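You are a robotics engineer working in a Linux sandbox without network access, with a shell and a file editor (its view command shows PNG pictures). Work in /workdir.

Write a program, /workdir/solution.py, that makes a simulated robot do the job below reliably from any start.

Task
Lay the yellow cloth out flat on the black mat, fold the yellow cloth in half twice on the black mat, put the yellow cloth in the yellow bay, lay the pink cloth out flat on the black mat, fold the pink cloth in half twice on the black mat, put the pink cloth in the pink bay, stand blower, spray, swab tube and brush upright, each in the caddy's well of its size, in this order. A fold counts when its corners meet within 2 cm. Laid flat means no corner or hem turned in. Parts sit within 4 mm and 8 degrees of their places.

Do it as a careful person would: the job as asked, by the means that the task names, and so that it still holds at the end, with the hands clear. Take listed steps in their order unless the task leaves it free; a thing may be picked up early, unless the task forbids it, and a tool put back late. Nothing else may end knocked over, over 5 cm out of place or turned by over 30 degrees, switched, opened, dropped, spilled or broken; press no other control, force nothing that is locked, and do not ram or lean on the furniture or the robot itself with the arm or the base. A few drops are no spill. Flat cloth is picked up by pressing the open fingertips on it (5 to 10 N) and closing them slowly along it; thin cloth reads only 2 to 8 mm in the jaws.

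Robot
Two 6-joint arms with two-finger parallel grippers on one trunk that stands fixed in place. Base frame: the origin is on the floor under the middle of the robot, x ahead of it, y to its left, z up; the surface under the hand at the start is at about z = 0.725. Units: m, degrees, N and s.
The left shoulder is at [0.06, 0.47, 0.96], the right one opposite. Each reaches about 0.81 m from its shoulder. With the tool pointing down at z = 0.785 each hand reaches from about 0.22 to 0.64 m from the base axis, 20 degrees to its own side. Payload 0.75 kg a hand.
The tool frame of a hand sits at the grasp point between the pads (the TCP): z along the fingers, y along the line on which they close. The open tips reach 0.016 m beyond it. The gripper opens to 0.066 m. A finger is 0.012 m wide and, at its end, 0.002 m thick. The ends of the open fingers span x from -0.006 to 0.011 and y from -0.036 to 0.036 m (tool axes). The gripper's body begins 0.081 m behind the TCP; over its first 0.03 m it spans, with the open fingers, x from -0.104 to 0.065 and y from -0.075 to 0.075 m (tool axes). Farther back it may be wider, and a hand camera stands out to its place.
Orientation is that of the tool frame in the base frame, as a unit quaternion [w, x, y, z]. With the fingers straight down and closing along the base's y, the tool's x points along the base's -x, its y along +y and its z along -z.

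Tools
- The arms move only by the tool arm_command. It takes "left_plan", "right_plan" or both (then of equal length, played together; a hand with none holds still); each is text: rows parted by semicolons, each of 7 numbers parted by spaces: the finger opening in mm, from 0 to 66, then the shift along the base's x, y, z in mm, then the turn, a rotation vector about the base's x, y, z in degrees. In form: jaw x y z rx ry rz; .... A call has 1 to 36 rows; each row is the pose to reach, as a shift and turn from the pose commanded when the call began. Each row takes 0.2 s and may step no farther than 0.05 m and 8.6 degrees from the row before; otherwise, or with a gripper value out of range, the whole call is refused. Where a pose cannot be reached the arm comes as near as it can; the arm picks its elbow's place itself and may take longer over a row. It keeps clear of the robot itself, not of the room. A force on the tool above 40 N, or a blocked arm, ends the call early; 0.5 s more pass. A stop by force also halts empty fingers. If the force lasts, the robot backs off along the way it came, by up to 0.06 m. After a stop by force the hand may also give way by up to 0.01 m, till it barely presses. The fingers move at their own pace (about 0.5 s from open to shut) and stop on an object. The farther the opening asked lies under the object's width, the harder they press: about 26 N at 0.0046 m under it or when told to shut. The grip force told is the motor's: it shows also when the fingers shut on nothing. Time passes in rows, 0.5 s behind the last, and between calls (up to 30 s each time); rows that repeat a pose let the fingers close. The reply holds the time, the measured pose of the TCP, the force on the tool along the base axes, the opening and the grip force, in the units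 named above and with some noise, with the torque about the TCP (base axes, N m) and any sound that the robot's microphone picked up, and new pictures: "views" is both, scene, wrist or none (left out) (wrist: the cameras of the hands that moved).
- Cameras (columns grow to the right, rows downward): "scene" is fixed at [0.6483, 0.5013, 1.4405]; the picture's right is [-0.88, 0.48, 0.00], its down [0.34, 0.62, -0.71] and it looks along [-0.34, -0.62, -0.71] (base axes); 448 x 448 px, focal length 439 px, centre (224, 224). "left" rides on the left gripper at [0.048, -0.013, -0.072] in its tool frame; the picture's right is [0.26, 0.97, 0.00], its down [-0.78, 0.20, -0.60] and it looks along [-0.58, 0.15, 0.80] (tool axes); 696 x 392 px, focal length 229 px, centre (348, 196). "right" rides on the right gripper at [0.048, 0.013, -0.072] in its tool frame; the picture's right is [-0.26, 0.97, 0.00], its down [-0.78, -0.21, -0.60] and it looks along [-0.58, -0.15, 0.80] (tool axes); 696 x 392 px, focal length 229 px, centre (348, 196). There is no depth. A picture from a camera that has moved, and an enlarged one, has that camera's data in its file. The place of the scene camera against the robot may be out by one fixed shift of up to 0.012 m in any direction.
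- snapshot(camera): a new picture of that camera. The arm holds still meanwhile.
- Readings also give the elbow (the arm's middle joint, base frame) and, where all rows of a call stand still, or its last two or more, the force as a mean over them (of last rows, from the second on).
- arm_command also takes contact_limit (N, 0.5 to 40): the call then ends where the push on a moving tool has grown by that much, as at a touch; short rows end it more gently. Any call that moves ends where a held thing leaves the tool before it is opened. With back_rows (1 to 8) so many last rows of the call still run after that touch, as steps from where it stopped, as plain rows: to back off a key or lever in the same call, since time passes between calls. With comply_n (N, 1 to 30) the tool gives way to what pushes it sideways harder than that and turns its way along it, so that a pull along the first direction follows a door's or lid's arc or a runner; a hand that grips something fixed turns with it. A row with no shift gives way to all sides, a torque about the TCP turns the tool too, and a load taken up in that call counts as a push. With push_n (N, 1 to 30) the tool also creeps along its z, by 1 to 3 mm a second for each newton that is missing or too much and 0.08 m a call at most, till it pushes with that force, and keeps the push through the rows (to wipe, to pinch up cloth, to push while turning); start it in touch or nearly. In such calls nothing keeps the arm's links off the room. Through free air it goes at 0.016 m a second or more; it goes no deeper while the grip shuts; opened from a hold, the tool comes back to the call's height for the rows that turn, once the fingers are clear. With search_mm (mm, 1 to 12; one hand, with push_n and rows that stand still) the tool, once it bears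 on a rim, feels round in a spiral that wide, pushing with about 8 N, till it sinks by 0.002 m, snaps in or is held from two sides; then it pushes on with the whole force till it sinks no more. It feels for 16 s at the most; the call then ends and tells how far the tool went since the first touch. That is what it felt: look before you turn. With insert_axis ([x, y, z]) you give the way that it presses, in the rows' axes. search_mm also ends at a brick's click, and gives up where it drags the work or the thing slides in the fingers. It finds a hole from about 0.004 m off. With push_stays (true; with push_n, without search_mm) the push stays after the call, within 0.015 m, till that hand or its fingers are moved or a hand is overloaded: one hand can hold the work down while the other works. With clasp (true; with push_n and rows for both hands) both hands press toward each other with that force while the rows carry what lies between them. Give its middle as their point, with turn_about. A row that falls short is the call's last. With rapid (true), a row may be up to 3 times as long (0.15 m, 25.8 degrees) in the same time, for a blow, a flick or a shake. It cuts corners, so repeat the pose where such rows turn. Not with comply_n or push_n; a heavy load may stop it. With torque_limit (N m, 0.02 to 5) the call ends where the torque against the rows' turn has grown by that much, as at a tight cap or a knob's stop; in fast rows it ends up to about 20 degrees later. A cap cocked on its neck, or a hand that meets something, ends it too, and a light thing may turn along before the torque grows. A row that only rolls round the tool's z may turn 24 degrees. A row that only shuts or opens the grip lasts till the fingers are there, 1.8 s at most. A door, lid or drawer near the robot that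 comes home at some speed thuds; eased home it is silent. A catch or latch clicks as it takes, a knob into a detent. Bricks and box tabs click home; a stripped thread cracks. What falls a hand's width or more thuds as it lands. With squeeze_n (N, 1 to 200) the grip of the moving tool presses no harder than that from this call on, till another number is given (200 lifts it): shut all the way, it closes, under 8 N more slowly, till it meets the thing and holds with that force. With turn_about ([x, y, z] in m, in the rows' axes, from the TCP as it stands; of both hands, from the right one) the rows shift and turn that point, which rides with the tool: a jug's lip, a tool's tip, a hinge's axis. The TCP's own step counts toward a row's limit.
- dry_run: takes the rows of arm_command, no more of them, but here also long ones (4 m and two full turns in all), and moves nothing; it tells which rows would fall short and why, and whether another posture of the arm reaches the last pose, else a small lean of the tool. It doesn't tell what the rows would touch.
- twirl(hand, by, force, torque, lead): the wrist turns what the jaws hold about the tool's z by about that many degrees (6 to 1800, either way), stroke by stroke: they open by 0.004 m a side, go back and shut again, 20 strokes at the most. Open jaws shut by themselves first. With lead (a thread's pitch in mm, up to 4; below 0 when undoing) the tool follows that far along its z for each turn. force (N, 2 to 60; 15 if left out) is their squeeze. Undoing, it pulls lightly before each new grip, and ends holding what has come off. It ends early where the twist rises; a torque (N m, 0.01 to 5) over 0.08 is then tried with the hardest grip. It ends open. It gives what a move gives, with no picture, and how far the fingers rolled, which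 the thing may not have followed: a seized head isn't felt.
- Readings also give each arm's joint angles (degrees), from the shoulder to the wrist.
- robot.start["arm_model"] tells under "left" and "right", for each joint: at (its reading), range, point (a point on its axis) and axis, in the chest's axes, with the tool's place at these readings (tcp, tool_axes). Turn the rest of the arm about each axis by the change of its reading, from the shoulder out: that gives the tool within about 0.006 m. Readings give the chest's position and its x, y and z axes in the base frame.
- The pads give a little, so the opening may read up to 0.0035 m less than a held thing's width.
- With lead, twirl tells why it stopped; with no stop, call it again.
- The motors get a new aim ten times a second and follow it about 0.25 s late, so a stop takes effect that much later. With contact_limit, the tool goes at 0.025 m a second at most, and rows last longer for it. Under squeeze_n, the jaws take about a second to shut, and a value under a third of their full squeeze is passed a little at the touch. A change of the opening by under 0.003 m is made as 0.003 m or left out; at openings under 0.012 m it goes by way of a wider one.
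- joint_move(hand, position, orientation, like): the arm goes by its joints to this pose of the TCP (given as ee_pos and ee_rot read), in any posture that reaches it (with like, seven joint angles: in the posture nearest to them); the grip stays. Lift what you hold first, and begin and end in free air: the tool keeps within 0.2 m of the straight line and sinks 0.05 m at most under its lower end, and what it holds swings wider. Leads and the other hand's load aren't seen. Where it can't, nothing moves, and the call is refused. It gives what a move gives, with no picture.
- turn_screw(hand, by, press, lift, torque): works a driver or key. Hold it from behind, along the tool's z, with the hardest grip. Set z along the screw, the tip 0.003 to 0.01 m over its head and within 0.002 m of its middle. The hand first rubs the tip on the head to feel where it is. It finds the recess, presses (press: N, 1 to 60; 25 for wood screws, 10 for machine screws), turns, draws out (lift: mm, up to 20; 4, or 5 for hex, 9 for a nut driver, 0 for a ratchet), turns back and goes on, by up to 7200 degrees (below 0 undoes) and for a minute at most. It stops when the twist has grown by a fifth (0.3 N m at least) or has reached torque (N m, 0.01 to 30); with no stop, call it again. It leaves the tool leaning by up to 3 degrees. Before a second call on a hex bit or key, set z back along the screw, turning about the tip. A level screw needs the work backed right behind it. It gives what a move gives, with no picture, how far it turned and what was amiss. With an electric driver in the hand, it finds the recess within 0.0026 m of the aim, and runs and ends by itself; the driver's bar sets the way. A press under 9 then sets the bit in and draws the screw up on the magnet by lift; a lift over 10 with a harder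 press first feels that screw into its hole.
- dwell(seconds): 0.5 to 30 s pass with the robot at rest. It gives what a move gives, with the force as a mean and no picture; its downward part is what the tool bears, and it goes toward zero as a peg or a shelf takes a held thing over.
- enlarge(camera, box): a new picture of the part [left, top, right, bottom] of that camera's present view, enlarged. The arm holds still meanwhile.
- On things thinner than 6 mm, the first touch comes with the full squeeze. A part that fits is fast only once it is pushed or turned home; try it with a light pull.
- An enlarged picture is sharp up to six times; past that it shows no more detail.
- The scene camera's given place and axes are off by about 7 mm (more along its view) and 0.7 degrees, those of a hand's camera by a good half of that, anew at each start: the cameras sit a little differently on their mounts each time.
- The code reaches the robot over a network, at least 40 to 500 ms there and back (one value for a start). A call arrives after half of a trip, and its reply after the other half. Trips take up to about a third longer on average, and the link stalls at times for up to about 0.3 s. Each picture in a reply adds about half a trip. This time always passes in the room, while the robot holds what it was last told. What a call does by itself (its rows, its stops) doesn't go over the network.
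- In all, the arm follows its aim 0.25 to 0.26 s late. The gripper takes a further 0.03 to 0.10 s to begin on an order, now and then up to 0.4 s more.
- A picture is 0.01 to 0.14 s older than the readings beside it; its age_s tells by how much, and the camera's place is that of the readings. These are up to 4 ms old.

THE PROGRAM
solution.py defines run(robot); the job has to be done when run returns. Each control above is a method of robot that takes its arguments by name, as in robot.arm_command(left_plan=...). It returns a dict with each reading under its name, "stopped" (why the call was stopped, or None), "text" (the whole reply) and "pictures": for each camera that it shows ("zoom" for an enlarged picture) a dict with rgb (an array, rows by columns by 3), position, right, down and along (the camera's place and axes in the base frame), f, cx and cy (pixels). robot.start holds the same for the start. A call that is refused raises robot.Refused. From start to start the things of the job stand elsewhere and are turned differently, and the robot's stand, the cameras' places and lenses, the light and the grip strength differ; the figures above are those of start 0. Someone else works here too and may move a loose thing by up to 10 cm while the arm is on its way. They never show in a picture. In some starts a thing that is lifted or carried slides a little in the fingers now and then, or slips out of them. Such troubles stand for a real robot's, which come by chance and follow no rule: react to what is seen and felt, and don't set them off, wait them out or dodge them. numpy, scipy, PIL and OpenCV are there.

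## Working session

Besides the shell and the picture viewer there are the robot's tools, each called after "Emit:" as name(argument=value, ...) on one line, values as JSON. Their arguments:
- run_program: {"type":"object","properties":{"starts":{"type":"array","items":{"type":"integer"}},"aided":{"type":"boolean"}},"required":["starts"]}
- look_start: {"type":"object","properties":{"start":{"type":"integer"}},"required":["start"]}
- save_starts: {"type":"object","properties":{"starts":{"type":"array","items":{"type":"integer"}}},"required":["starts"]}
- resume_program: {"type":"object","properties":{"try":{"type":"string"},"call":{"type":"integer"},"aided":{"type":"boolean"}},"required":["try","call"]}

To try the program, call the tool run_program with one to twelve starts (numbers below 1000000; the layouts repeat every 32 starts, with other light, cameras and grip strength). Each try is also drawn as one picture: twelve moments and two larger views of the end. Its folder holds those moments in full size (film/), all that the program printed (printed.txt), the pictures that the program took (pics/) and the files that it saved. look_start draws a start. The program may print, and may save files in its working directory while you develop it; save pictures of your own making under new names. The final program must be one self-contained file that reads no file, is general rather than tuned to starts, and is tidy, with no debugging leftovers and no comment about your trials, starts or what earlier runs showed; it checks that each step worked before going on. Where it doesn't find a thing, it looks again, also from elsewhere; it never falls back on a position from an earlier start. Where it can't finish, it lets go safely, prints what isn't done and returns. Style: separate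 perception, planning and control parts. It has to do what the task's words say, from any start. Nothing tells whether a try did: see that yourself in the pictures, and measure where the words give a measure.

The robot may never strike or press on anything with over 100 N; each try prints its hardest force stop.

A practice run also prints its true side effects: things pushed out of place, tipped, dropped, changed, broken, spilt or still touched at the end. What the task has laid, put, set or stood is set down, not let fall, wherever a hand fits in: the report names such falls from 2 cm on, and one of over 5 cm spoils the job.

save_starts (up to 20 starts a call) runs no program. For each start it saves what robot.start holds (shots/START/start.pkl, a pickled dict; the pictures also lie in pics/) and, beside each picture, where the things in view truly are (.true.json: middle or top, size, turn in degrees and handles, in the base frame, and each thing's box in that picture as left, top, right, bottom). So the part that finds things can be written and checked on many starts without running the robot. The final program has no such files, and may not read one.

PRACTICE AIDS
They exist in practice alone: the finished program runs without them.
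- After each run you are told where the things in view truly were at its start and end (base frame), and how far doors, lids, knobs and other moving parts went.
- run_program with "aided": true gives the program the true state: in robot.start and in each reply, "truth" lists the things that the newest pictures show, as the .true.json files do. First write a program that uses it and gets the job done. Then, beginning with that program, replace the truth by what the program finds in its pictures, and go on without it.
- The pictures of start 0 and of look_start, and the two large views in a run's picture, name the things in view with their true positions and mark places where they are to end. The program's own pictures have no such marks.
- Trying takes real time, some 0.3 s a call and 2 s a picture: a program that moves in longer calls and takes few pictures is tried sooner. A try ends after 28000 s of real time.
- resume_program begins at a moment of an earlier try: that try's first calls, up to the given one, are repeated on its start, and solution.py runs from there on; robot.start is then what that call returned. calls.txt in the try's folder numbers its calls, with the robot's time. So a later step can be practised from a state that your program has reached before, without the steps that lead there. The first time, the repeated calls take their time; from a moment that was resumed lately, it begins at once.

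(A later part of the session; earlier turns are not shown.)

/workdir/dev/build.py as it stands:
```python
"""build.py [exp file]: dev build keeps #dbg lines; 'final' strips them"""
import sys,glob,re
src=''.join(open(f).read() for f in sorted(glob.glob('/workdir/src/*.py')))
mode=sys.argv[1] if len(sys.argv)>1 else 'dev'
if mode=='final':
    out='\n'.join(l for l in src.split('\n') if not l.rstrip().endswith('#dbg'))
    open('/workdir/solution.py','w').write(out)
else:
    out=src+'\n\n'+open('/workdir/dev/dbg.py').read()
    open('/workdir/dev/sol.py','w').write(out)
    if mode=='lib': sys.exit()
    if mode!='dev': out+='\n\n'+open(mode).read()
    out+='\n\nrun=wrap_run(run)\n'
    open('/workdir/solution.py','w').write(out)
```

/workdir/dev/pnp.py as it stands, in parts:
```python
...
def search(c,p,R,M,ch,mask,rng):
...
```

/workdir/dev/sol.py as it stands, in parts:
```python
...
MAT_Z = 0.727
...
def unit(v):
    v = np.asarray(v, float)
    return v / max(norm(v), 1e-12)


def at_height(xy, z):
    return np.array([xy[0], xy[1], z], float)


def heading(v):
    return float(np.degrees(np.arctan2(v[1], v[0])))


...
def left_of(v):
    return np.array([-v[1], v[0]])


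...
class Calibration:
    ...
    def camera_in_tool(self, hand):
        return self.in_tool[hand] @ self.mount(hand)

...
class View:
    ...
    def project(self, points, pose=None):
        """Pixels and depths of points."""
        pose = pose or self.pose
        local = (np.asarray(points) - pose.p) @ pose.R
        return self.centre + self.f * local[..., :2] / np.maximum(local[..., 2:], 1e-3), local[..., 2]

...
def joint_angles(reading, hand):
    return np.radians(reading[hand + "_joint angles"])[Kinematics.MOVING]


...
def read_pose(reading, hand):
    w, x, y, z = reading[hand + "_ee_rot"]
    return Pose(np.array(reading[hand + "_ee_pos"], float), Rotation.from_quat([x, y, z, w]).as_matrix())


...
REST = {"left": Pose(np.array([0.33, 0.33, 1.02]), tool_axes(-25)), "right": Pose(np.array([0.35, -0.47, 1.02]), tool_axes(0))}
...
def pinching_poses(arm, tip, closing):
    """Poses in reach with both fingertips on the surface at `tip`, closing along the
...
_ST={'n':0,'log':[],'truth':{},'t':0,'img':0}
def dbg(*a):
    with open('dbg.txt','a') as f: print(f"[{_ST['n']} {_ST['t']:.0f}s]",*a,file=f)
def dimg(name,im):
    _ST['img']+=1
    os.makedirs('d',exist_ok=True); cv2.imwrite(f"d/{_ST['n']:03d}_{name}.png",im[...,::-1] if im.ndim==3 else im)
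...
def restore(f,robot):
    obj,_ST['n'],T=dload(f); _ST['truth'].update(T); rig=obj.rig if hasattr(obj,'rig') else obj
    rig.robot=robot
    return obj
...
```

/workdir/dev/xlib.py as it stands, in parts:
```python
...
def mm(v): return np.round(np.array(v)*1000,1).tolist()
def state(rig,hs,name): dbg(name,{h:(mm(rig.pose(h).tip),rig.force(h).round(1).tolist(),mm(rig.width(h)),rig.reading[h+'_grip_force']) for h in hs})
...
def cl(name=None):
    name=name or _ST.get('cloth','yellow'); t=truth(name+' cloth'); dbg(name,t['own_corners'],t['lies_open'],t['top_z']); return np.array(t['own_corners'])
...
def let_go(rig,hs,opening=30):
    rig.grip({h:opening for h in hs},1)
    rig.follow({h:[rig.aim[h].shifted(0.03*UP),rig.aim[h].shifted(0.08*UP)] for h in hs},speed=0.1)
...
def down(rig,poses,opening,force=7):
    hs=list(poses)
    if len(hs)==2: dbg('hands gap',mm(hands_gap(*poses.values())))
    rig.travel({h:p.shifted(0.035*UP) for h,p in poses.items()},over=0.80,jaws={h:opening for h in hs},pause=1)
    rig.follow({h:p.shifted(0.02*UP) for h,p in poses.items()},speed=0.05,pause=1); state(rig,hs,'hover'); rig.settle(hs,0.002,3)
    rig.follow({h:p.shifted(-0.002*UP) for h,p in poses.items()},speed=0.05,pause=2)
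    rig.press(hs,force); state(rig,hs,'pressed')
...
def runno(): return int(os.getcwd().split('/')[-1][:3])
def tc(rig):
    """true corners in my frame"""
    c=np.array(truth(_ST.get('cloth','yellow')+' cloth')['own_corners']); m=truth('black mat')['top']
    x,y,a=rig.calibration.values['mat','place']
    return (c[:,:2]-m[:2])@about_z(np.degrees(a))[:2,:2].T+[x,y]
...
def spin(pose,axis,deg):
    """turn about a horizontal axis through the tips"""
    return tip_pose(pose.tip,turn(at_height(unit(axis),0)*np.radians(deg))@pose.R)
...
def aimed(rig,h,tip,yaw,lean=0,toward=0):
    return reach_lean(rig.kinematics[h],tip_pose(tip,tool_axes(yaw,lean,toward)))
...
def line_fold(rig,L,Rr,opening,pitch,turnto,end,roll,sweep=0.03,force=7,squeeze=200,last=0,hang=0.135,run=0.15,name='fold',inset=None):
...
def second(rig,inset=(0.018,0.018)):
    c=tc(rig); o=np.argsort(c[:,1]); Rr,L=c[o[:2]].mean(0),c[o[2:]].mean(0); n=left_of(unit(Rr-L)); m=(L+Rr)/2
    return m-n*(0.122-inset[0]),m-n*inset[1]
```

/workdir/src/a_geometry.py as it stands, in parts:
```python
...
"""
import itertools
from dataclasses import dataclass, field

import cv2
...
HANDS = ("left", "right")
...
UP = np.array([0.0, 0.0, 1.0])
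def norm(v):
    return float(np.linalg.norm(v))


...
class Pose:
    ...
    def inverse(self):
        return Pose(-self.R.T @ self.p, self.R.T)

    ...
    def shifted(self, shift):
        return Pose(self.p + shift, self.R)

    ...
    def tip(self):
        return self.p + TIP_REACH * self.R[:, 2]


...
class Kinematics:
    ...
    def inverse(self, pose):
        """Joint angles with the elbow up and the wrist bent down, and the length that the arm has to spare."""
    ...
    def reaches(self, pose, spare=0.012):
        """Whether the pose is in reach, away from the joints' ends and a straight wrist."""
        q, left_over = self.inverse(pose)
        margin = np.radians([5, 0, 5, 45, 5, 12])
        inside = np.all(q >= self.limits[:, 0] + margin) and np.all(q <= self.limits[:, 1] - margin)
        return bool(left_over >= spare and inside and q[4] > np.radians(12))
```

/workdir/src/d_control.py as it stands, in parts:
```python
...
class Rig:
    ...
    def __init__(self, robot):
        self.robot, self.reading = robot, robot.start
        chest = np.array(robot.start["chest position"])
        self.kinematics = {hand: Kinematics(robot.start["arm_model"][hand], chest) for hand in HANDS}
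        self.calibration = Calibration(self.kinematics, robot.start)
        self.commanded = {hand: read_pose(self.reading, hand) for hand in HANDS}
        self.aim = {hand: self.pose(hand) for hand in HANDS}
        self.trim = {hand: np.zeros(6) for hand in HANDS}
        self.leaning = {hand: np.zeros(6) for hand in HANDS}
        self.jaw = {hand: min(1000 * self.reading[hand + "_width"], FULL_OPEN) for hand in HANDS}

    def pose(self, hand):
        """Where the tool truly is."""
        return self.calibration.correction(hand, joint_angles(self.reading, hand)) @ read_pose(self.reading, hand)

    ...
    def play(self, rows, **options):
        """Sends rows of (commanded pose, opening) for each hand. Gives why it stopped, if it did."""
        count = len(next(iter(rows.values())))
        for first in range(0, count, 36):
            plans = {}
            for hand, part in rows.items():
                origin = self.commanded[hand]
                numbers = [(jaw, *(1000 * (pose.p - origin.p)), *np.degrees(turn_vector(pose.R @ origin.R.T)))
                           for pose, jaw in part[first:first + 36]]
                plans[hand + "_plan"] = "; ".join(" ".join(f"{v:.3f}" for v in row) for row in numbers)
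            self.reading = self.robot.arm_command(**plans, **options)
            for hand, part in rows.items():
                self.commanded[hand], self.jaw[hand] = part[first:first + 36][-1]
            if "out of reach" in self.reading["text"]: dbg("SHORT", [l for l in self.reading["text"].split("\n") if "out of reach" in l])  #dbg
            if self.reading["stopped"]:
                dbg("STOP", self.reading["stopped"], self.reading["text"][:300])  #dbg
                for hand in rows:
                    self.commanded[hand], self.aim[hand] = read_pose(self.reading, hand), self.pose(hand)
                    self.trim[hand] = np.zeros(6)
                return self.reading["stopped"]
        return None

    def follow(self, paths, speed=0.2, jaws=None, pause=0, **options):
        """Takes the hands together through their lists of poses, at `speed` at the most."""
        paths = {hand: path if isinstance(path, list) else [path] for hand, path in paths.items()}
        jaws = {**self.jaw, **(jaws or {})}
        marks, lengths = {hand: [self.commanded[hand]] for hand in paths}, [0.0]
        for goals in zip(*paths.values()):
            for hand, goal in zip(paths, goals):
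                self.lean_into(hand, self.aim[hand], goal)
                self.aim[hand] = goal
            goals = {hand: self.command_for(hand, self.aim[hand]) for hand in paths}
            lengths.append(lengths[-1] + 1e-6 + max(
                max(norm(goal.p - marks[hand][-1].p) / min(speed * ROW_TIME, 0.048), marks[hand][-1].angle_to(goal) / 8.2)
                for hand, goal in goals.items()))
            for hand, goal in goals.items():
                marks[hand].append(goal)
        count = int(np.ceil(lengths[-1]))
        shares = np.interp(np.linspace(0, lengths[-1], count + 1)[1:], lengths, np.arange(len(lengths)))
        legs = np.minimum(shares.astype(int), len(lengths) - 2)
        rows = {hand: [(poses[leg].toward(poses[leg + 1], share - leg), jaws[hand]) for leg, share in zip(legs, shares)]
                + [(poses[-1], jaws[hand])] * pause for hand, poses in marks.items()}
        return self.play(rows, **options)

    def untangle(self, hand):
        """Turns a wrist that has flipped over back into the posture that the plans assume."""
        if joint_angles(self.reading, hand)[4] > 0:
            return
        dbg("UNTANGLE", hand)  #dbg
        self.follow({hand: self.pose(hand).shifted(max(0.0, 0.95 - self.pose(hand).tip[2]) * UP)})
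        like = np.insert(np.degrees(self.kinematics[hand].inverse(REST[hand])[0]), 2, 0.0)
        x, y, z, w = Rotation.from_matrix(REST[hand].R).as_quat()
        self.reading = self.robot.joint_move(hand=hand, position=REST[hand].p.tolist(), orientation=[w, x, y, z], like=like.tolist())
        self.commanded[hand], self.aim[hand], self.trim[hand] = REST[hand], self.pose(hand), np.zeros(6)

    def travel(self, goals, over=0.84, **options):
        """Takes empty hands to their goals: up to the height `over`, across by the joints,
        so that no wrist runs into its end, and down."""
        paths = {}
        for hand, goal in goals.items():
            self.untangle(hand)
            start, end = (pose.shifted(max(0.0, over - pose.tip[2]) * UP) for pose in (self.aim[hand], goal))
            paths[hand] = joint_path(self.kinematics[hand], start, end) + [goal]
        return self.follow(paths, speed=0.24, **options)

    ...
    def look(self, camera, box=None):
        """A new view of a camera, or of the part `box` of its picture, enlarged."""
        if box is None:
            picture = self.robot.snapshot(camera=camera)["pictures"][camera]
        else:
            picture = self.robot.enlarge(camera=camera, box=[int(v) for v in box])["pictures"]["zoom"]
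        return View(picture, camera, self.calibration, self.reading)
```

View /workdir/view/a.png

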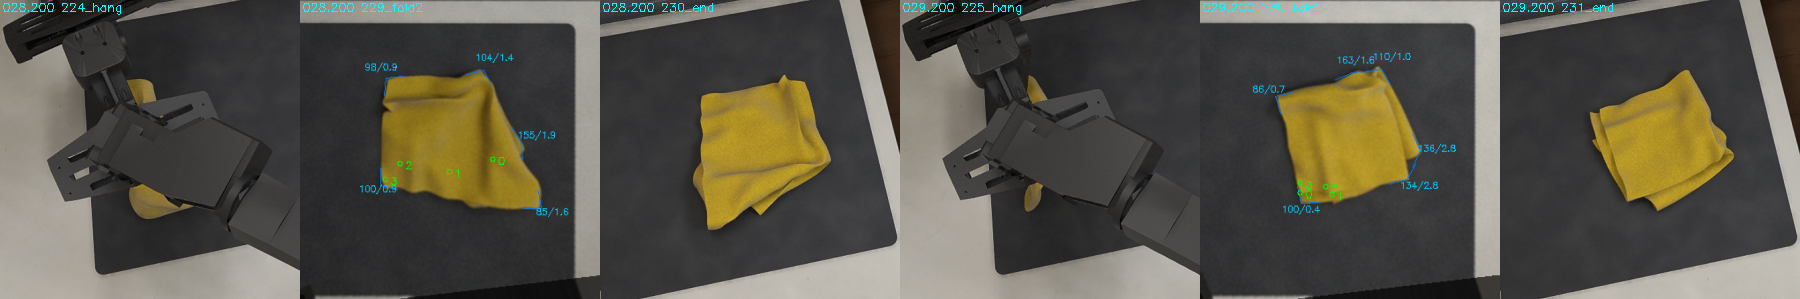

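```bash
cd /workdir && python3 - <<'E'
import pickle
for n,name,k,rep,t in pickle.load(open('runs/027_start200/log.pkl','rb')):
    if n in (207,): print(list(rep.keys())); print(rep['text'][:600])
p='src/d_control.py'; t=open(p).read()
a=t.index('            for hand, part in rows.items():\n                self.commanded[hand], self.jaw[hand] = part'); b=t.index('    def follow(')
t=t[:a]+'''            short = re.search(r"out of reach\\D*(\\d+)", self.reading["text"])
            last = first + int(short.group(1)) if short else min(first + 36, count)
            for hand, part in rows.items():
                self.commanded[hand], self.jaw[hand] = part[last - 1]
            if self.reading["stopped"] or short:
                dbg("STOP", self.reading["stopped"], self.reading["text"][:200].split("\\ntime")[0])  #dbg
                for hand in rows:
                    self.aim[hand], self.trim[hand] = self.pose(hand), np.zeros(6)
                    if self.reading["stopped"] or hand + " hand out of reach" in self.reading["text"]:
                        self.commanded[hand] = read_pose(self.reading, hand)
                self.adrift |= set(rows) if short else set()
                return self.reading["stopped"] or "out of reach"
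        return None

'''+t[b:]
t=t.replace('''        self.jaw = {hand: min(''','''        self.adrift = set()
        self.jaw = {hand: min(''')
a=t.index('    def untangle('); b=t.index('    def travel(')
t=t[:a]+'''    def recover(self, hand):
        """Gives a hand that fell short of a row, or whose wrist has flipped over, a known
        command again, in the posture that the plans assume."""
        if hand not in self.adrift and joint_angles(self.reading, hand)[4] > 0:
            return
        dbg("RECOVER", hand)  #dbg
        self.follow({hand: self.pose(hand).shifted(max(0.0, 0.87 - self.pose(hand).tip[2]) * UP)})
        like = np.insert(np.degrees(self.kinematics[hand].inverse(REST[hand])[0]), 2, 0.0)
        x, y, z, w = Rotation.from_matrix(REST[hand].R).as_quat()
        self.reading = self.robot.joint_move(hand=hand, position=REST[hand].p.tolist(), orientation=[w, x, y, z], like=like.tolist())
        self.commanded[hand], self.aim[hand], self.trim[hand] = REST[hand], self.pose(hand), np.zeros(6)
        self.adrift.discard(hand)

'''+t[b:]
t=t.replace("self.untangle(hand)","self.recover(hand)")
open(p,'w').write(t)
p='src/a_geometry.py'; t=open(p).read()
t=t.replace("import itertools\n","import itertools\nimport re\n")
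t=t.replace('''        return bool(left_over >= spare and inside and q[4] > np.radians(12))''','''        off_trunk = norm((pose.p - self.hand * pose.R[:, 2])[:2]) > 0.235
        return bool(left_over >= spare and inside and off_trunk and q[4] > np.radians(12))''').replace("away from the joints' ends and a straight wrist","away from the joints' ends, the trunk and a straight wrist")
open(p,'w').write(t)
E
sed -i 's/UNTANGLE/RECOVER/' dev/rows.py
cat > dev/x16.py <<'E'
exec(open('/workdir/dev/xlib.py').read())
def run(robot):
    rig=restore('/workdir/runs/027_start200/ck/210.pkl',robot); _ST['same']=True; rig.adrift=set(HANDS)
    k=(runno()-30)%2
    line_fold(rig,*second(rig),[55,45][k],26,-75,(0.39,-0.09),20,last=[5,5][k],name='fold2')
E
python3 dev/build.py dev/x16.py
```

```text
['stopped', 'text', 'time', 'left_ee_pos', 'left_ee_rot', 'left_ft_force', 'left_ft_torque', 'left_width', 'left_grip_force', 'left_joint angles', 'left_elbow', 'right_ee_pos', 'right_ee_rot', 'right_ft_force', 'right_ft_torque', 'right_width', 'right_grip_force', 'right_joint angles', 'right_elbow', 'right hand out of reach, approached as far as the arm can', "left joints allow a turn about the tool's z of", "right joints allow a turn about the tool's z of", 'chest position', 'chest axes', 'truth']
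time: 347.6
left_ee_pos: [0.4599, 0.0715, 0.7854]
left_ee_rot: [0.36, 0.861, 0.359, -0.004]
left_ft_force: [1.4, -1.1, -2.5]
left_ft_torque: [0.0, -0.04, 0.0]
left_width: 0.0184
left_grip_force: 0.1
left_joint angles: [38.1, 40.0, 0.0, 96.7, 75.9, 20.2, -164.9]
left_elbow: [0.248, 0.3229, 1.1509]
right_ee_pos: [0.2773, -0.0886, 0.771]
right_ee_rot: [0.207, -0.319, 0.879, -0.288]
right_ft_force: [0.6, 3.4, -2.9]
right_ft_torque: [0.07, -0.04, 0.02]
right_width: 0.0176
right_grip_force: 0.1
right_joint angles: [76.7, 45.0, 0.0, 89.3, -41.4, 69.4, 60.2]
right_elbow: [0.119, -0.2231, 1.1299]
right
```

Emit:
resume_program(try="027_start200", call=210, aided=true)

```text
start 200: the program ran to its end; ended at 396 s after 21 calls; force stops 0; side effects: none; picture: runs/030_start200/film.png
truly, at the start (base frame, m): yellow cloth middle [0.483, 0.14, 0.74], its own corners [[0.381, 0.099, 0.726], [0.451, 0.147, 0.726], [0.557, 0.076, 0.727], [0.478, 0.23, 0.727]], 29% lying open; black mat top [0.45, -0.1, 0.727], turned -90.0 degrees; yellow bay top [0.396, -0.37, 0.729], turned -90.0 degrees; pink cloth middle [0.42, 0.264, 0.741], its own corners [[0.429, 0.337, 0.726], [0.504, 0.282, 0.726], [0.403, 0.32, 0.729], [0.329, 0.294, 0.726]], 27% lying open; pink bay top [0.564, -0.37, 0.729], turned -90.0 degrees; air blower middle [0.302, -0.55, 0.777], turned -26.0 degrees; screen spray middle [0.397, -0.565, 0.777], turned 86.0 degrees; swab tube middle [0.486, -0.576, 0.764], turned -156.0 degrees; dusting brush middle [0.591, -0.569, 0.769], turned -117.0 degrees; cleaning caddy middle [0.48, -0.395, 0.739], turned -90.0 degrees
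truly, at the end (base frame, m): yellow cloth middle [0.437, -0.067, 0.734], its own corners [[0.517, -0.05, 0.73], [0.477, -0.056, 0.728], [0.504, -0.118, 0.729], [0.498, -0.13, 0.743]], 31% lying open; black mat top [0.45, -0.1, 0.727], turned -90.0 degrees; yellow bay top [0.396, -0.37, 0.729], turned -90.0 degrees; pink cloth middle [0.42, 0.263, 0.741], its own corners [[0.429, 0.337, 0.726], [0.506, 0.282, 0.726], [0.404, 0.322, 0.729], [0.329, 0.294, 0.726]], 27% lying open; pink bay top [0.564, -0.37, 0.729], turned -90.0 degrees; air blower middle [0.302, -0.55, 0.777], turned -26.0 degrees; screen spray middle [0.397, -0.565, 0.777], turned 86.0 degrees; swab tube middle [0.486, -0.576, 0.764], turned -156.0 degrees; dusting brush middle [0.591, -0.569, 0.769], turned -117.0 degrees; array drive middle [0.365, 0.473, 0.783], turned -90.0 degrees; array drive middle [0.365, 0.501, 0.783], turned -90.0 degrees; array drive middle [0.365, 0.529, 0.783], turned -90.0 degrees; array drive middle [0.365, 0.557, 0.783], turned -90.0 degrees; memory module middle [0.484, 0.459, 0.748], turned -90.0 degrees; drive rack middle [0.365, 0.515, 0.74], turned -90.0 degrees; boot stick middle [0.52, 0.458, 0.753], turned -90.0 degrees
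```

Emit:
resume_program(try="027_start200", call=210, aided=true)

```text
start 200: the program ran to its end; ended at 385 s after 21 calls; force stops 0; side effects: none; picture: runs/031_start200/film.png
truly, at the start (base frame, m): yellow cloth middle [0.483, 0.14, 0.74], its own corners [[0.381, 0.099, 0.726], [0.451, 0.147, 0.726], [0.557, 0.076, 0.727], [0.478, 0.23, 0.727]], 29% lying open; black mat top [0.45, -0.1, 0.727], turned -90.0 degrees; yellow bay top [0.396, -0.37, 0.729], turned -90.0 degrees; pink cloth middle [0.42, 0.264, 0.741], its own corners [[0.429, 0.337, 0.726], [0.504, 0.282, 0.726], [0.403, 0.32, 0.729], [0.329, 0.294, 0.726]], 27% lying open; pink bay top [0.564, -0.37, 0.729], turned -90.0 degrees; air blower middle [0.302, -0.55, 0.777], turned -26.0 degrees; screen spray middle [0.397, -0.565, 0.777], turned 86.0 degrees; swab tube middle [0.486, -0.576, 0.764], turned -156.0 degrees; dusting brush middle [0.591, -0.569, 0.769], turned -117.0 degrees; cleaning caddy middle [0.48, -0.395, 0.739], turned -90.0 degrees
truly, at the end (base frame, m): yellow cloth middle [0.438, -0.043, 0.744], its own corners [[0.465, -0.052, 0.728], [0.429, -0.035, 0.728], [0.435, -0.029, 0.73], [0.487, -0.064, 0.728]], 22% lying open; black mat top [0.45, -0.1, 0.727], turned -90.0 degrees; yellow bay top [0.396, -0.37, 0.729], turned -90.0 degrees; pink cloth middle [0.42, 0.263, 0.741], its own corners [[0.429, 0.337, 0.726], [0.506, 0.282, 0.726], [0.404, 0.322, 0.729], [0.329, 0.294, 0.726]], 27% lying open; pink bay top [0.564, -0.37, 0.729], turned -90.0 degrees; air blower middle [0.302, -0.55, 0.777], turned -26.0 degrees; screen spray middle [0.397, -0.565, 0.777], turned 86.0 degrees; swab tube middle [0.486, -0.576, 0.764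], turned -156.0 degrees; dusting brush middle [0.591, -0.569, 0.769], turned -117.0 degrees; array drive middle [0.365, 0.473, 0.783], turned -90.0 degrees; array drive middle [0.365, 0.501, 0.783], turned -90.0 degrees; array drive middle [0.365, 0.529, 0.783], turned -90.0 degrees; array drive middle [0.365, 0.557, 0.783], turned -90.0 degrees; memory module middle [0.484, 0.459, 0.748], turned -90.0 degrees; drive rack middle [0.365, 0.515, 0.74], turned -90.0 degrees; boot stick middle [0.52, 0.458, 0.753], turned -90.0 degrees
```

```bash
cd /workdir && python3 dev/rows.py 300 'FOLD|laid|shut|up |yellow|hover' . 030 031
```

```text
== 030_start200
[210 0s] FOLD 55 26 -75 20 200 5 {left: np.float64(0.0) right: np.float64(0.0)}
[210 0s] RECOVER left
[212 354s] RECOVER right
[216 361s] hover {left: ([392.9 -43.0 731.9] [-2.7 4.6 3.4] 55.2 0.1) right: ([447.4 -118.8 734.4] [-3.7 -2.6 1.9] 54.8 0.1)}
[222 376s] shut {left: ([400.5 -55.1 733.8] [-1.2 1.8 5.3] 5.2 0.4) right: ([459.0 -109.4 732.5] [-2.6 -2.4 7.5] 8.4 24.2)}
[222 376s] yellow [[0.544 -0.039 0.737] [0.394 -0.199 0.73] [0.392 -0.201 0.739] [0.535 -0.045 0.744]] 0.42 0.752
[223 379s] up {left: ([398.7 -51.0 873.9] [0.2 -1.0 -1.1] 5.2 0.5) right: ([459.5 -110.7 877.0] [-0.7 -0.1 -1.3] 8.4 23.3)}
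[223 379s] yellow [[0.439 -0.068 0.728] [0.413 -0.096 0.728] [0.453 -0.136 0.765] [0.487 -0.112 0.776]] 0.12 0.891
[224 381s] yellow [[0.516 -0.065 0.728] [0.481 -0.056 0.728] [0.533 -0.109 0.749] [0.575 -0.104 0.762]] 0.15 0.878
[226 384s] laid {left: ([380.8 -51.0 749.7] [1.0 -0.9 0.8] 5.2 0.3) right: ([405.3 -127.6 751.9] [1.8 0.7 -2.4] 8.0 21.7)}
[226 384s] yellow [[0.517 -0.05 0.731] [0.477 -0.056 0.728] [0.504 -0.118 0.729] [0.497 -0.13 0.743]] 0.28 0.765
[230 396s] yellow [[0.517 -0.05 0.73] [0.477 -0.056 0.728] [0.504 -0.118 0.729] [0.498 -0.13 0.743]] 0.31 0.761
== 031_start200
[210 0s] FOLD 45 26 -75 20 200 5 {left: np.float64(0.0) right: np.float64(0.0)}
[210 0s] RECOVER left
[212 354s] RECOVER right
[216 361s] hover {left: ([393.3 -43.6 731.9] [-1.8 2.5 2.2] 45.2 0.1) right: ([447.6 -119.3 734.5] [-3.9 -2.2 0.2] 44.8 0.0)}
[222 370s] shut {left: ([401.5 -54.1 733.7] [-1.7 2.8 6.3] 7.6 21.0) right: ([457.3 -110.2 732.3] [-2.1 -1.6 5.7] 5.2 1.2)}
[222 370s] yellow [[0.554 -0.039 0.737] [0.381 -0.203 0.731] [0.389 -0.2 0.742] [0.543 -0.043 0.744]] 0.45 0.745
[223 373s] up {left: ([400.1 -49.1 874.3] [-0.5 0.4 -2.2] 7.6 19.9) right: ([457.8 -112.4 874.3] [0.2 -0.9 -1.7] 4.8 0.0)}
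[223 373s] yellow [[0.451 -0.044 0.731] [0.391 -0.085 0.728] [0.394 -0.085 0.733] [0.453 -0.054 0.735]] 0.13 0.882
[224 375s] STOP stopped in row 7 (left hand): the held thing left the tool; the commanded pose is now the measured one time: 375.3
[224 375s] yellow [[0.47 -0.053 0.728] [0.44 -0.038 0.728] [0.447 -0.033 0.735] [0.486 -0.065 0.728]] 0.14 0.869
[226 378s] laid {left: ([378.8 -49.3 749.4] [1.0 -0.8 0.8] 4.8 0.2) right: ([400.5 -129.2 750.9] [1.7 0.6 -2.4] 4.8 0.1)}
[226 378s] yellow [[0.465 -0.052 0.728] [0.429 -0.035 0.728] [0.435 -0.029 0.73] [0.487 -0.064 0.728]] 0.21 0.763
[230 385s] yellow [[0.465 -0.052 0.728] [0.429 -0.035 0.728] [0.435 -0.029 0.73] [0.487 -0.064 0.728]] 0.22 0.762
```

View /workdir/view/a.png

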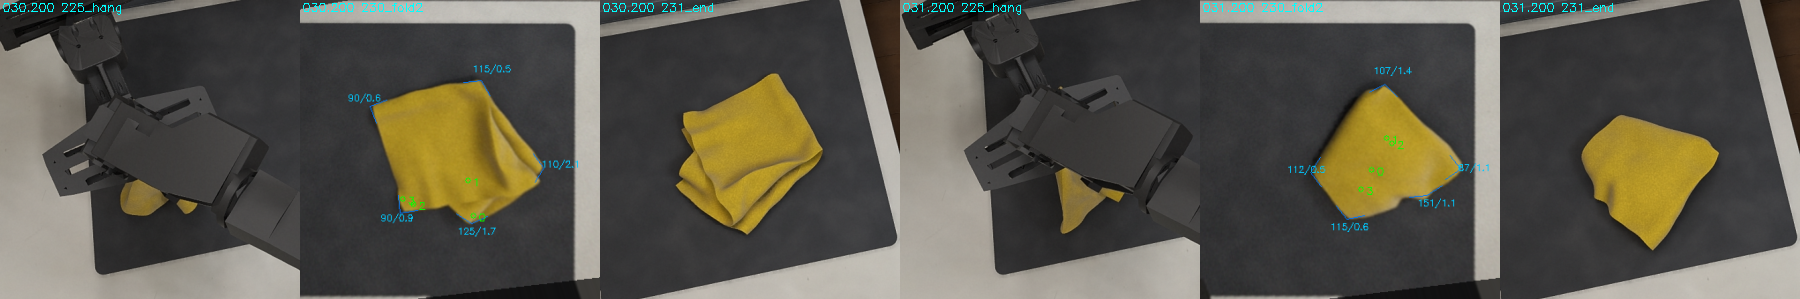

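```bash
cd /workdir && python3 - <<'E'
import pickle,numpy as np
np.set_printoptions(precision=1,suppress=True)
for r,rng in (('030',range(211,224)),('027',range(193,202))):
  cmd={}
  for n,name,k,rep,t in pickle.load(open(f'runs/{r}_start200/log.pkl','rb')):
    if n not in rng: continue
    if name=='joint_move': print(n,k['position'],rep[k['hand']+'_ee_pos'],[l for l in rep['text'].split('\n') if 'command' in l or 'joint' in l and 'angles' not in l and 'allow' not in l]); cmd[k['hand']]=np.array(k['position'])*1000
    out=[]
    for h in ('left','right'):
        if h+'_plan' in k:
            d=np.array(k[h+'_plan'].split(';')[-1].split()[1:4],float)
            if h not in cmd: cmd[h]=np.array(rep[h+'_ee_pos'])*1000-d
            cmd[h]=cmd[h]+d; out+=[h[0],k[h+'_plan'].count(';')+1,d,np.array(rep[h+'_ee_pos'])*1000-cmd[h],rep[h+'_ft_force'][2]]
    print(n,rep['time'],*out)
E
```

```text
211 353.3 l 1 [ -2.  -22.1 -22.7] [0. 0. 0.] 0.7
212 [0.33, 0.33, 1.02] [0.3267, 0.33, 1.0084] []
212 354.2
213 355.2 r 2 [ 22.6  10.5 -39.8] [0. 0. 0.] 1.9
214 [0.35, -0.47, 1.02] [0.3507, -0.469, 1.0153] []
214 357.1
215 360.1 l 12 [  63.9 -366.1 -250.2] [ -2.9   6.4 -11.9] 0.0 r 12 [ 108.6  350.6 -245.1] [-6.9 -6.  -8.1] 0.6
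216 361.3 l 3 [  0.5  -0.2 -14.4] [ -3.4   6.6 -10.2] 3.4 r 3 [  0.1   0.  -15. ] [-6.1 -5.5 -8.4] 1.9
217 362.3 l 2 [ 4.8 -6.8 20.6] [ -5.6  10.8 -28.4] -1.7 r 2 [4.3 3.  7.6] [ -7.9  -6.9 -14.5] 0.1
218 363.3 l 2 [ 1.4 -2.3  8.6] [ -6.3  10.4 -28.8] -1.1 r 2 [ 4.3  2.9 11.2] [ -8.   -6.5 -20.2] -0.6
219 364.2 l 2 [ 1.2 -0.2  2.6] [ -5.2   9.3 -27.4] -2.0 r 2 [2.4 1.1 9.8] [ -7.5  -6.  -23. ] -1.0
220 366.0 l 6 [ -2.    4.  -34.8] [-2.1  3.9 -5.7] 4.7 r 6 [ -3.4  -2.1 -33.1] [-2.8 -2.3 -5.5] 3.2
221 367.2 l 3 [ 0.   0.  -1.9] [-1.7  3.4 -3.9] 8.1 r 3 [ 0.   0.  -2.7] [-2.7 -2.3 -3. ] 7.2
222 376.0 l 6 [0. 0. 0.] [-0.6  1.2 -4. ] 4.9 r 6 [0. 0. 0.] [-2.6 -1.7 -3.2] 6.1
223 378.6 l 10 [ -1.8  -4.3 167. ] [ -3.2   6.3 -30.4] -1.1 r 10 [  1.5  -0.4 166.1] [ -4.9  -3.2 -24.6] -1.3
193 320.6 l 11 [ 101.2 -273.8 -270. ] [ 0. -0.  0.] 0.6 r 11 [ 157.9  -22.5 -399.2] [0. 0. 0.] 0.5
194 321.6 l 2 [ 0.8 -2.6  1.9] [ 1.2  1.2 -1.2] 0.9
195 322.6 l 2 [-0.2 -1.8  2.8] [ 3.8 -0.6 -3.7] -0.7
196 323.9 l 4 [ -0.4   0.7 -17.7] [ 5.9 -2.9  5.1] 5.3 r 4 [  1.6   1.  -14.9] [-0.9 -0.6  6.1] 14.3
197 325.1 l 3 [ 0.   0.  -2.6] [ 6.2 -3.1  7.6] 7.0 r 3 [0. 0. 4.] [-0.8 -0.6  2.2] 10.5
198 326.3 r 3 [0.  0.  2.6] [-0.8 -0.6 -0.4] 7.1
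199 327.5 l 3 [0.  0.  1.5] [ 6.1 -3.1  6.2] 7.8 r 3 [0.  0.  1.1] [-0.9 -0.7 -1.4] 5.6
200 328.7 l 3 [0.  0.  1.2] [ 6.1 -3.1  5. ] 6.3
201 336.3 l 5 [0. 0. 0.] [ 4.6 -5.2  5.3] 5.4 r 5 [0. 0. 0.] [ 0.2 -0.7 -1.6] 4.7
```

```bash
cd /workdir && python3 - <<'E'
p='src/d_control.py'; t=open(p).read()
t=t.replace("self.commanded[hand], self.aim[hand], self.trim[hand] = REST[hand], self.pose(hand), np.zeros(6)","self.commanded[hand], self.aim[hand], self.trim[hand] = read_pose(self.reading, hand), self.pose(hand), np.zeros(6)")
open(p,'w').write(t)
E
cat >> dev/xlib.py <<'E'
def jaw_view(rig,h,name):
    v=rig.samples[h]; cam=rig.calibration.camera_in_tool(h); u=v.project(np.array([0,0,0.008]),cam)[0]
    z=rig.look(h,[u[0]-75,u[1]-50,u[0]+75,u[1]+75]); im=np.clip(255*(z.rgb/255.)**0.6,0,255).astype(np.uint8); dimg(name,im)
def scoop_pose(rig,h,point,inward,opening,off,tilt,yaw=None,z=MAT_Z):
    """outer fingertip `off` outside of point"""
    arm=rig.kinematics[h]; xy=point+inward*(opening/2000-off); tip=at_height(xy,z)
    if yaw is None: p=pinching_poses(arm,tip,heading(inward))[0][1]
    else: p=aimed(rig,h,tip,yaw)
    p=spin(p,left_of(inward),-tilt)
    return p.shifted(np.sin(np.radians(tilt))*opening/2000*UP)
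E
cat > dev/x17.py <<'E'
exec(open('/workdir/dev/xlib.py').read())
def run(robot):
    rig=restore('/workdir/runs/022_start200/ck/208.pkl',robot); rig.adrift=set()
    k=(runno()-32)%4
    V=[[(36,0.008,0,1),(36,0.008,8,1)],[(36,0.006,0,-1),(36,0.006,6,0)],[(26,0.006,8,1),(30,0.004,35,2)],[(50,0.008,6,1),(40,-0.008,0,0)]][k]
    for h,(opening,off,tilt,drift) in zip(HANDS,V):
        c=tc(rig); o=np.argsort(c[:,1]); Rr,L=c[o[:2]].mean(0),c[o[2:]].mean(0); u=unit(L-Rr); n=-left_of(u)
        point,inward=(L-n*0.018,-u) if h=='left' else (Rr-n*0.018,u); dbg('TRY',h,opening,off,tilt,drift,mm(point))
        P=scoop_pose(rig,h,point,inward,opening,off,tilt); down(rig,{h:P},opening); jaw_view(rig,h,'open')
        if drift==2:
            rig.follow({h:rig.aim[h].shifted(at_height(inward*0.035,0.001))},speed=0.03,pause=1); jaw_view(rig,h,'slid'); drift=0.6
        s=at_height(inward*opening/2000*drift,-np.sin(np.radians(tilt))*opening/2000); base=rig.commanded[h]; j0=opening
        for js in ([opening*.8,opening*.6],[opening*.4],[0]):
            rig.play({h:[(base.shifted(s*(1-j/opening)),j) for j in js]}); jaw_view(rig,h,'j%d'%js[-1])
        rig.aim[h]=rig.aim[h].shifted(s); state(rig,[h],'shut')
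        rig.follow({h:rig.aim[h].shifted(0.06*UP)},speed=0.08,pause=3); state(rig,[h],'up'); cl(); jaw_view(rig,h,'up')
        rig.follow({h:rig.aim[h].shifted(at_height(-0.02*inward,-0.05))},speed=0.08); let_go(rig,[h],30); rig.travel({h:REST[h]})
E
python3 dev/build.py dev/x17.py
```

```text
(no output)
```

Emit:
resume_program(try="022_start200", call=208, aided=true)

```text
start 200: the program ran to its end; ended at 406 s after 45 calls; force stops 0; side effects: none; picture: runs/032_start200/film.png
truly, at the start (base frame, m): yellow cloth middle [0.483, 0.14, 0.74], its own corners [[0.381, 0.099, 0.726], [0.451, 0.147, 0.726], [0.557, 0.076, 0.727], [0.478, 0.23, 0.727]], 29% lying open; black mat top [0.45, -0.1, 0.727], turned -90.0 degrees; yellow bay top [0.396, -0.37, 0.729], turned -90.0 degrees; pink cloth middle [0.42, 0.264, 0.741], its own corners [[0.429, 0.337, 0.726], [0.504, 0.282, 0.726], [0.403, 0.32, 0.729], [0.329, 0.294, 0.726]], 27% lying open; pink bay top [0.564, -0.37, 0.729], turned -90.0 degrees; air blower middle [0.302, -0.55, 0.777], turned -26.0 degrees; screen spray middle [0.397, -0.565, 0.777], turned 86.0 degrees; swab tube middle [0.486, -0.576, 0.764], turned -156.0 degrees; dusting brush middle [0.591, -0.569, 0.769], turned -117.0 degrees; cleaning caddy middle [0.48, -0.395, 0.739], turned -90.0 degrees
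truly, at the end (base frame, m): yellow cloth middle [0.429, -0.07, 0.73], its own corners [[0.488, 0.054, 0.735], [0.485, -0.191, 0.728], [0.49, -0.189, 0.743], [0.48, 0.05, 0.738]], 51% lying open; black mat top [0.45, -0.1, 0.727], turned -90.0 degrees; yellow bay top [0.396, -0.37, 0.729], turned -90.0 degrees; pink cloth middle [0.42, 0.263, 0.741], its own corners [[0.429, 0.337, 0.726], [0.506, 0.282, 0.726], [0.404, 0.322, 0.729], [0.329, 0.294, 0.726]], 27% lying open; pink bay top [0.564, -0.37, 0.729], turned -90.0 degrees; air blower middle [0.302, -0.55, 0.777], turned -26.0 degrees; screen spray middle [0.397, -0.565, 0.777], turned 86.0 degrees; swab tube middle [0.486, -0.576, 0.764], turned -156.0 degrees; dusting brush middle [0.591, -0.569, 0.769], turned -117.0 degrees; array drive middle [0.365, 0.473, 0.783], turned -90.0 degrees; array drive middle [0.365, 0.501, 0.783], turned -90.0 degrees; array drive middle [0.365, 0.529, 0.783], turned -90.0 degrees; cleaning caddy middle [0.48, -0.395, 0.739], turned -90.0 degrees; array drive middle [0.365, 0.557, 0.783], turned -90.0 degrees; memory module middle [0.484, 0.459, 0.748], turned -90.0 degrees; drive rack middle [0.365, 0.515, 0.74], turned -90.0 degrees
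```

Emit:
resume_program(try="022_start200", call=208, aided=true)

```text
start 200: the program ran to its end; ended at 410 s after 45 calls; force stops 0; side effects: none; picture: runs/033_start200/film.png
truly, at the start (base frame, m): yellow cloth middle [0.483, 0.14, 0.74], its own corners [[0.381, 0.099, 0.726], [0.451, 0.147, 0.726], [0.557, 0.076, 0.727], [0.478, 0.23, 0.727]], 29% lying open; black mat top [0.45, -0.1, 0.727], turned -90.0 degrees; yellow bay top [0.396, -0.37, 0.729], turned -90.0 degrees; pink cloth middle [0.42, 0.264, 0.741], its own corners [[0.429, 0.337, 0.726], [0.504, 0.282, 0.726], [0.403, 0.32, 0.729], [0.329, 0.294, 0.726]], 27% lying open; pink bay top [0.564, -0.37, 0.729], turned -90.0 degrees; air blower middle [0.302, -0.55, 0.777], turned -26.0 degrees; screen spray middle [0.397, -0.565, 0.777], turned 86.0 degrees; swab tube middle [0.486, -0.576, 0.764], turned -156.0 degrees; dusting brush middle [0.591, -0.569, 0.769], turned -117.0 degrees; cleaning caddy middle [0.48, -0.395, 0.739], turned -90.0 degrees
truly, at the end (base frame, m): yellow cloth middle [0.441, -0.07, 0.731], its own corners [[0.498, 0.042, 0.732], [0.479, -0.204, 0.728], [0.523, -0.177, 0.734], [0.478, 0.066, 0.74]], 52% lying open; black mat top [0.45, -0.1, 0.727], turned -90.0 degrees; yellow bay top [0.396, -0.37, 0.729], turned -90.0 degrees; pink cloth middle [0.42, 0.263, 0.741], its own corners [[0.429, 0.337, 0.726], [0.506, 0.282, 0.726], [0.404, 0.322, 0.729], [0.329, 0.294, 0.726]], 27% lying open; pink bay top [0.564, -0.37, 0.729], turned -90.0 degrees; air blower middle [0.302, -0.55, 0.777], turned -26.0 degrees; screen spray middle [0.397, -0.565, 0.777], turned 86.0 degrees; swab tube middle [0.486, -0.576, 0.764],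 turned -156.0 degrees; dusting brush middle [0.591, -0.569, 0.769], turned -117.0 degrees; array drive middle [0.365, 0.473, 0.783], turned -90.0 degrees; array drive middle [0.365, 0.501, 0.783], turned -90.0 degrees; array drive middle [0.365, 0.529, 0.783], turned -90.0 degrees; cleaning caddy middle [0.48, -0.395, 0.739], turned -90.0 degrees; array drive middle [0.365, 0.557, 0.783], turned -90.0 degrees; memory module middle [0.484, 0.459, 0.748], turned -90.0 degrees; drive rack middle [0.365, 0.515, 0.74], turned -90.0 degrees
```

Emit:
resume_program(try="022_start200", call=208, aided=true)

```text
start 200: the program ran to its end; ended at 404 s after 45 calls; force stops 0; side effects: none; picture: runs/034_start200/film.png
truly, at the start (base frame, m): yellow cloth middle [0.483, 0.14, 0.74], its own corners [[0.381, 0.099, 0.726], [0.451, 0.147, 0.726], [0.557, 0.076, 0.727], [0.478, 0.23, 0.727]], 29% lying open; black mat top [0.45, -0.1, 0.727], turned -90.0 degrees; yellow bay top [0.396, -0.37, 0.729], turned -90.0 degrees; pink cloth middle [0.42, 0.264, 0.741], its own corners [[0.429, 0.337, 0.726], [0.504, 0.282, 0.726], [0.403, 0.32, 0.729], [0.329, 0.294, 0.726]], 27% lying open; pink bay top [0.564, -0.37, 0.729], turned -90.0 degrees; air blower middle [0.302, -0.55, 0.777], turned -26.0 degrees; screen spray middle [0.397, -0.565, 0.777], turned 86.0 degrees; swab tube middle [0.486, -0.576, 0.764], turned -156.0 degrees; dusting brush middle [0.591, -0.569, 0.769], turned -117.0 degrees; cleaning caddy middle [0.48, -0.395, 0.739], turned -90.0 degrees
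truly, at the end (base frame, m): yellow cloth middle [0.429, -0.068, 0.733], its own corners [[0.489, 0.044, 0.733], [0.479, -0.174, 0.735], [0.483, -0.177, 0.735], [0.483, 0.049, 0.74]], 45% lying open; black mat top [0.45, -0.1, 0.727], turned -90.0 degrees; yellow bay top [0.396, -0.37, 0.729], turned -90.0 degrees; pink cloth middle [0.42, 0.263, 0.741], its own corners [[0.429, 0.337, 0.726], [0.506, 0.282, 0.726], [0.404, 0.322, 0.729], [0.329, 0.294, 0.726]], 27% lying open; pink bay top [0.564, -0.37, 0.729], turned -90.0 degrees; air blower middle [0.302, -0.55, 0.777], turned -26.0 degrees; screen spray middle [0.397, -0.565, 0.777], turned 86.0 degrees; swab tube middle [0.486, -0.576, 0.764], turned -156.0 degrees; dusting brush middle [0.591, -0.569, 0.769], turned -117.0 degrees; array drive middle [0.365, 0.473, 0.783], turned -90.0 degrees; array drive middle [0.365, 0.501, 0.783], turned -90.0 degrees; array drive middle [0.365, 0.529, 0.783], turned -90.0 degrees; cleaning caddy middle [0.48, -0.395, 0.739], turned -90.0 degrees; array drive middle [0.365, 0.557, 0.783], turned -90.0 degrees; memory module middle [0.484, 0.459, 0.748], turned -90.0 degrees; drive rack middle [0.365, 0.515, 0.74], turned -90.0 degrees
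```

```bash
cd /workdir && python3 dev/rows.py 150 'TRY|shut|up |yellow|hover|pressed' . 032 033 034
```

```text
== 032_start200
[208 0s] TRY left 36 0.008 0 1 [464.6 52.6]
[209 351s] STOP None time: 351.3
[210 354s] hover {left: ([463.7 50.3 734.3] [5.0 -4.8 -1.2] 35.8 0.2)}
[217 362s] pressed {left: ([468.5 38.5 730.7] [-2.8 3.1 3.8] 35.8 0.3)}
[224 366s] shut {left: ([471.4 25.3 730.5] [-3.0 4.6 3.7] 2.8 4.7)}
[225 368s] up {left: ([467.6 21.8 781.9] [-0.4 0.6 -1.6] 2.8 4.9)}
[225 368s] yellow [[0.489 0.051 0.736] [0.481 -0.194 0.731] [0.479 -0.197 0.74] [0.472 0.033 0.785]] 0.49 0.792
[229 373s] RECOVER left
[232 377s] TRY right 36 0.008 8 1 [466.6 -190.0]
[232 377s] RECOVER right
[236 387s] hover {right: ([461.5 -186.6 741.9] [-3.1 -1.3 1.4] 35.6 0.0)}
[240 392s] pressed {right: ([470.3 -179.1 732.0] [-2.8 -2.7 7.8] 35.8 0.6)}
[244 394s] STOP stopped in row 1 (right hand): the held thing left the tool; the commanded pose is now the measured one time: 394.1
[247 395s] shut {right: ([474.5 -163.1 731.0] [-2.2 -5.0 6.3] 5.0 7.6)}
[248 397s] up {right: ([472.4 -159.0 782.1] [-0.3 -0.1 -1.6] 2.4 33.3)}
[248 397s] yellow [[0.488 0.053 0.735] [0.476 -0.165 0.78] [0.489 -0.16 0.794] [0.479 0.051 0.738]] 0.46 0.796
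== 033_start200
[208 0s] TRY left 36 0.006 0 -1 [464.6 52.6]
[209 351s] STOP None time: 351.3
[210 354s] hover {left: ([461.4 49.8 730.9] [3.2 -2.6 -0.5] 35.8 0.2)}
[217 362s] pressed {left: ([466.9 35.5 731.1] [-3.9 4.2 3.8] 36.0 0.5)}
[224 366s] shut {left: ([464.4 43.8 730.8] [4.3 -5.4 4.2] 1.8 32.9)}
[225 369s] up {left: ([464.5 50.9 784.2] [-0.2 0.3 -1.4] 1.8 33.4)}
[225 369s] yellow [[0.484 0.059 0.736] [0.484 -0.188 0.733] [0.515 -0.162 0.734] [0.463 0.065 0.785]] 0.48 0.792
[229 374s] RECOVER left
[232 378s] TRY right 36 0.006 6 0 [486.7 -166.1]
[232 378s] RECOVER right
[236 388s] hover {right: ([481.1 -160.7 741.0] [-2.2 -1.8 1.5] 35.6 0.0)}
[240 392s] pressed {right: ([489.6 -152.5 732.2] [-3.1 -2.4 8.2] 35.8 0.8)}
[247 396s] shut {right: ([490.9 -149.8 730.9] [-1.4 -1.4 11.0] 2.4 33.2)}
[248 399s] up {right: ([485.9 -154.3 777.2] [0.1 0.4 -1.8] 2.4 32.7)}
[248 399s] yellow [[0.495 0.05 0.732] [0.476 -0.162 0.762] [0.522 -0.157 0.774] [0.474 0.073 0.74]] 0.49 0.79
== 034_start200
[208 0s] TRY left 26 0.006 8 1 [464.6 52.6]
[209 351s] STOP None time: 351.3
[210 353s] hover {left: ([461.2 48.6 742.6] [4.2 -3.9 -1.0] 25.8 0.2)}
[215 359s] pressed {left: ([468.3 43.0 732.0] [-4.1 3.8 6.6] 26.0 0.2)}
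[222 364s] shut {left: ([474.6 34.3 730.2] [-4.6 5.9 7.3] 1.0 0.4)}
[223 366s] up {left: ([469.8 33.9 776.4] [-0.1 0.2 -1.6] 0.6 0.1)}
[223 366s] yellow [[0.489 0.044 0.732] [0.481 -0.194 0.73] [0.479 -0.197 0.74] [0.483 0.049 0.74]] 0.5 0.742
[227 370s] RECOVER left
[230 374s] TRY right 30 0.004 35 2 [464.6 -193.4]
[230 374s] RECOVER right
[234 384s] hover {right: ([457.7 -186.6 750.2] [-2.4 -0.9 1.2] 29.6 0.1)}
[238 388s] pressed {right: ([465.0 -180.5 738.9] [-4.5 -2.2 8.4] 29.2 0.0)}
[247 394s] shut {right: ([470.2 -140.1 735.0] [-4.2 -5.0 10.7] 3.2 32.7)}
[248 397s] up {right: ([468.6 -137.6 787.2] [2.9 1.4 -1.8] 3.2 33.5)}
[248 397s] yellow [[0.489 0.045 0.732] [0.485 -0.146 0.782] [0.477 -0.143 0.789] [0.483 0.049 0.74]] 0.42 0.797
```

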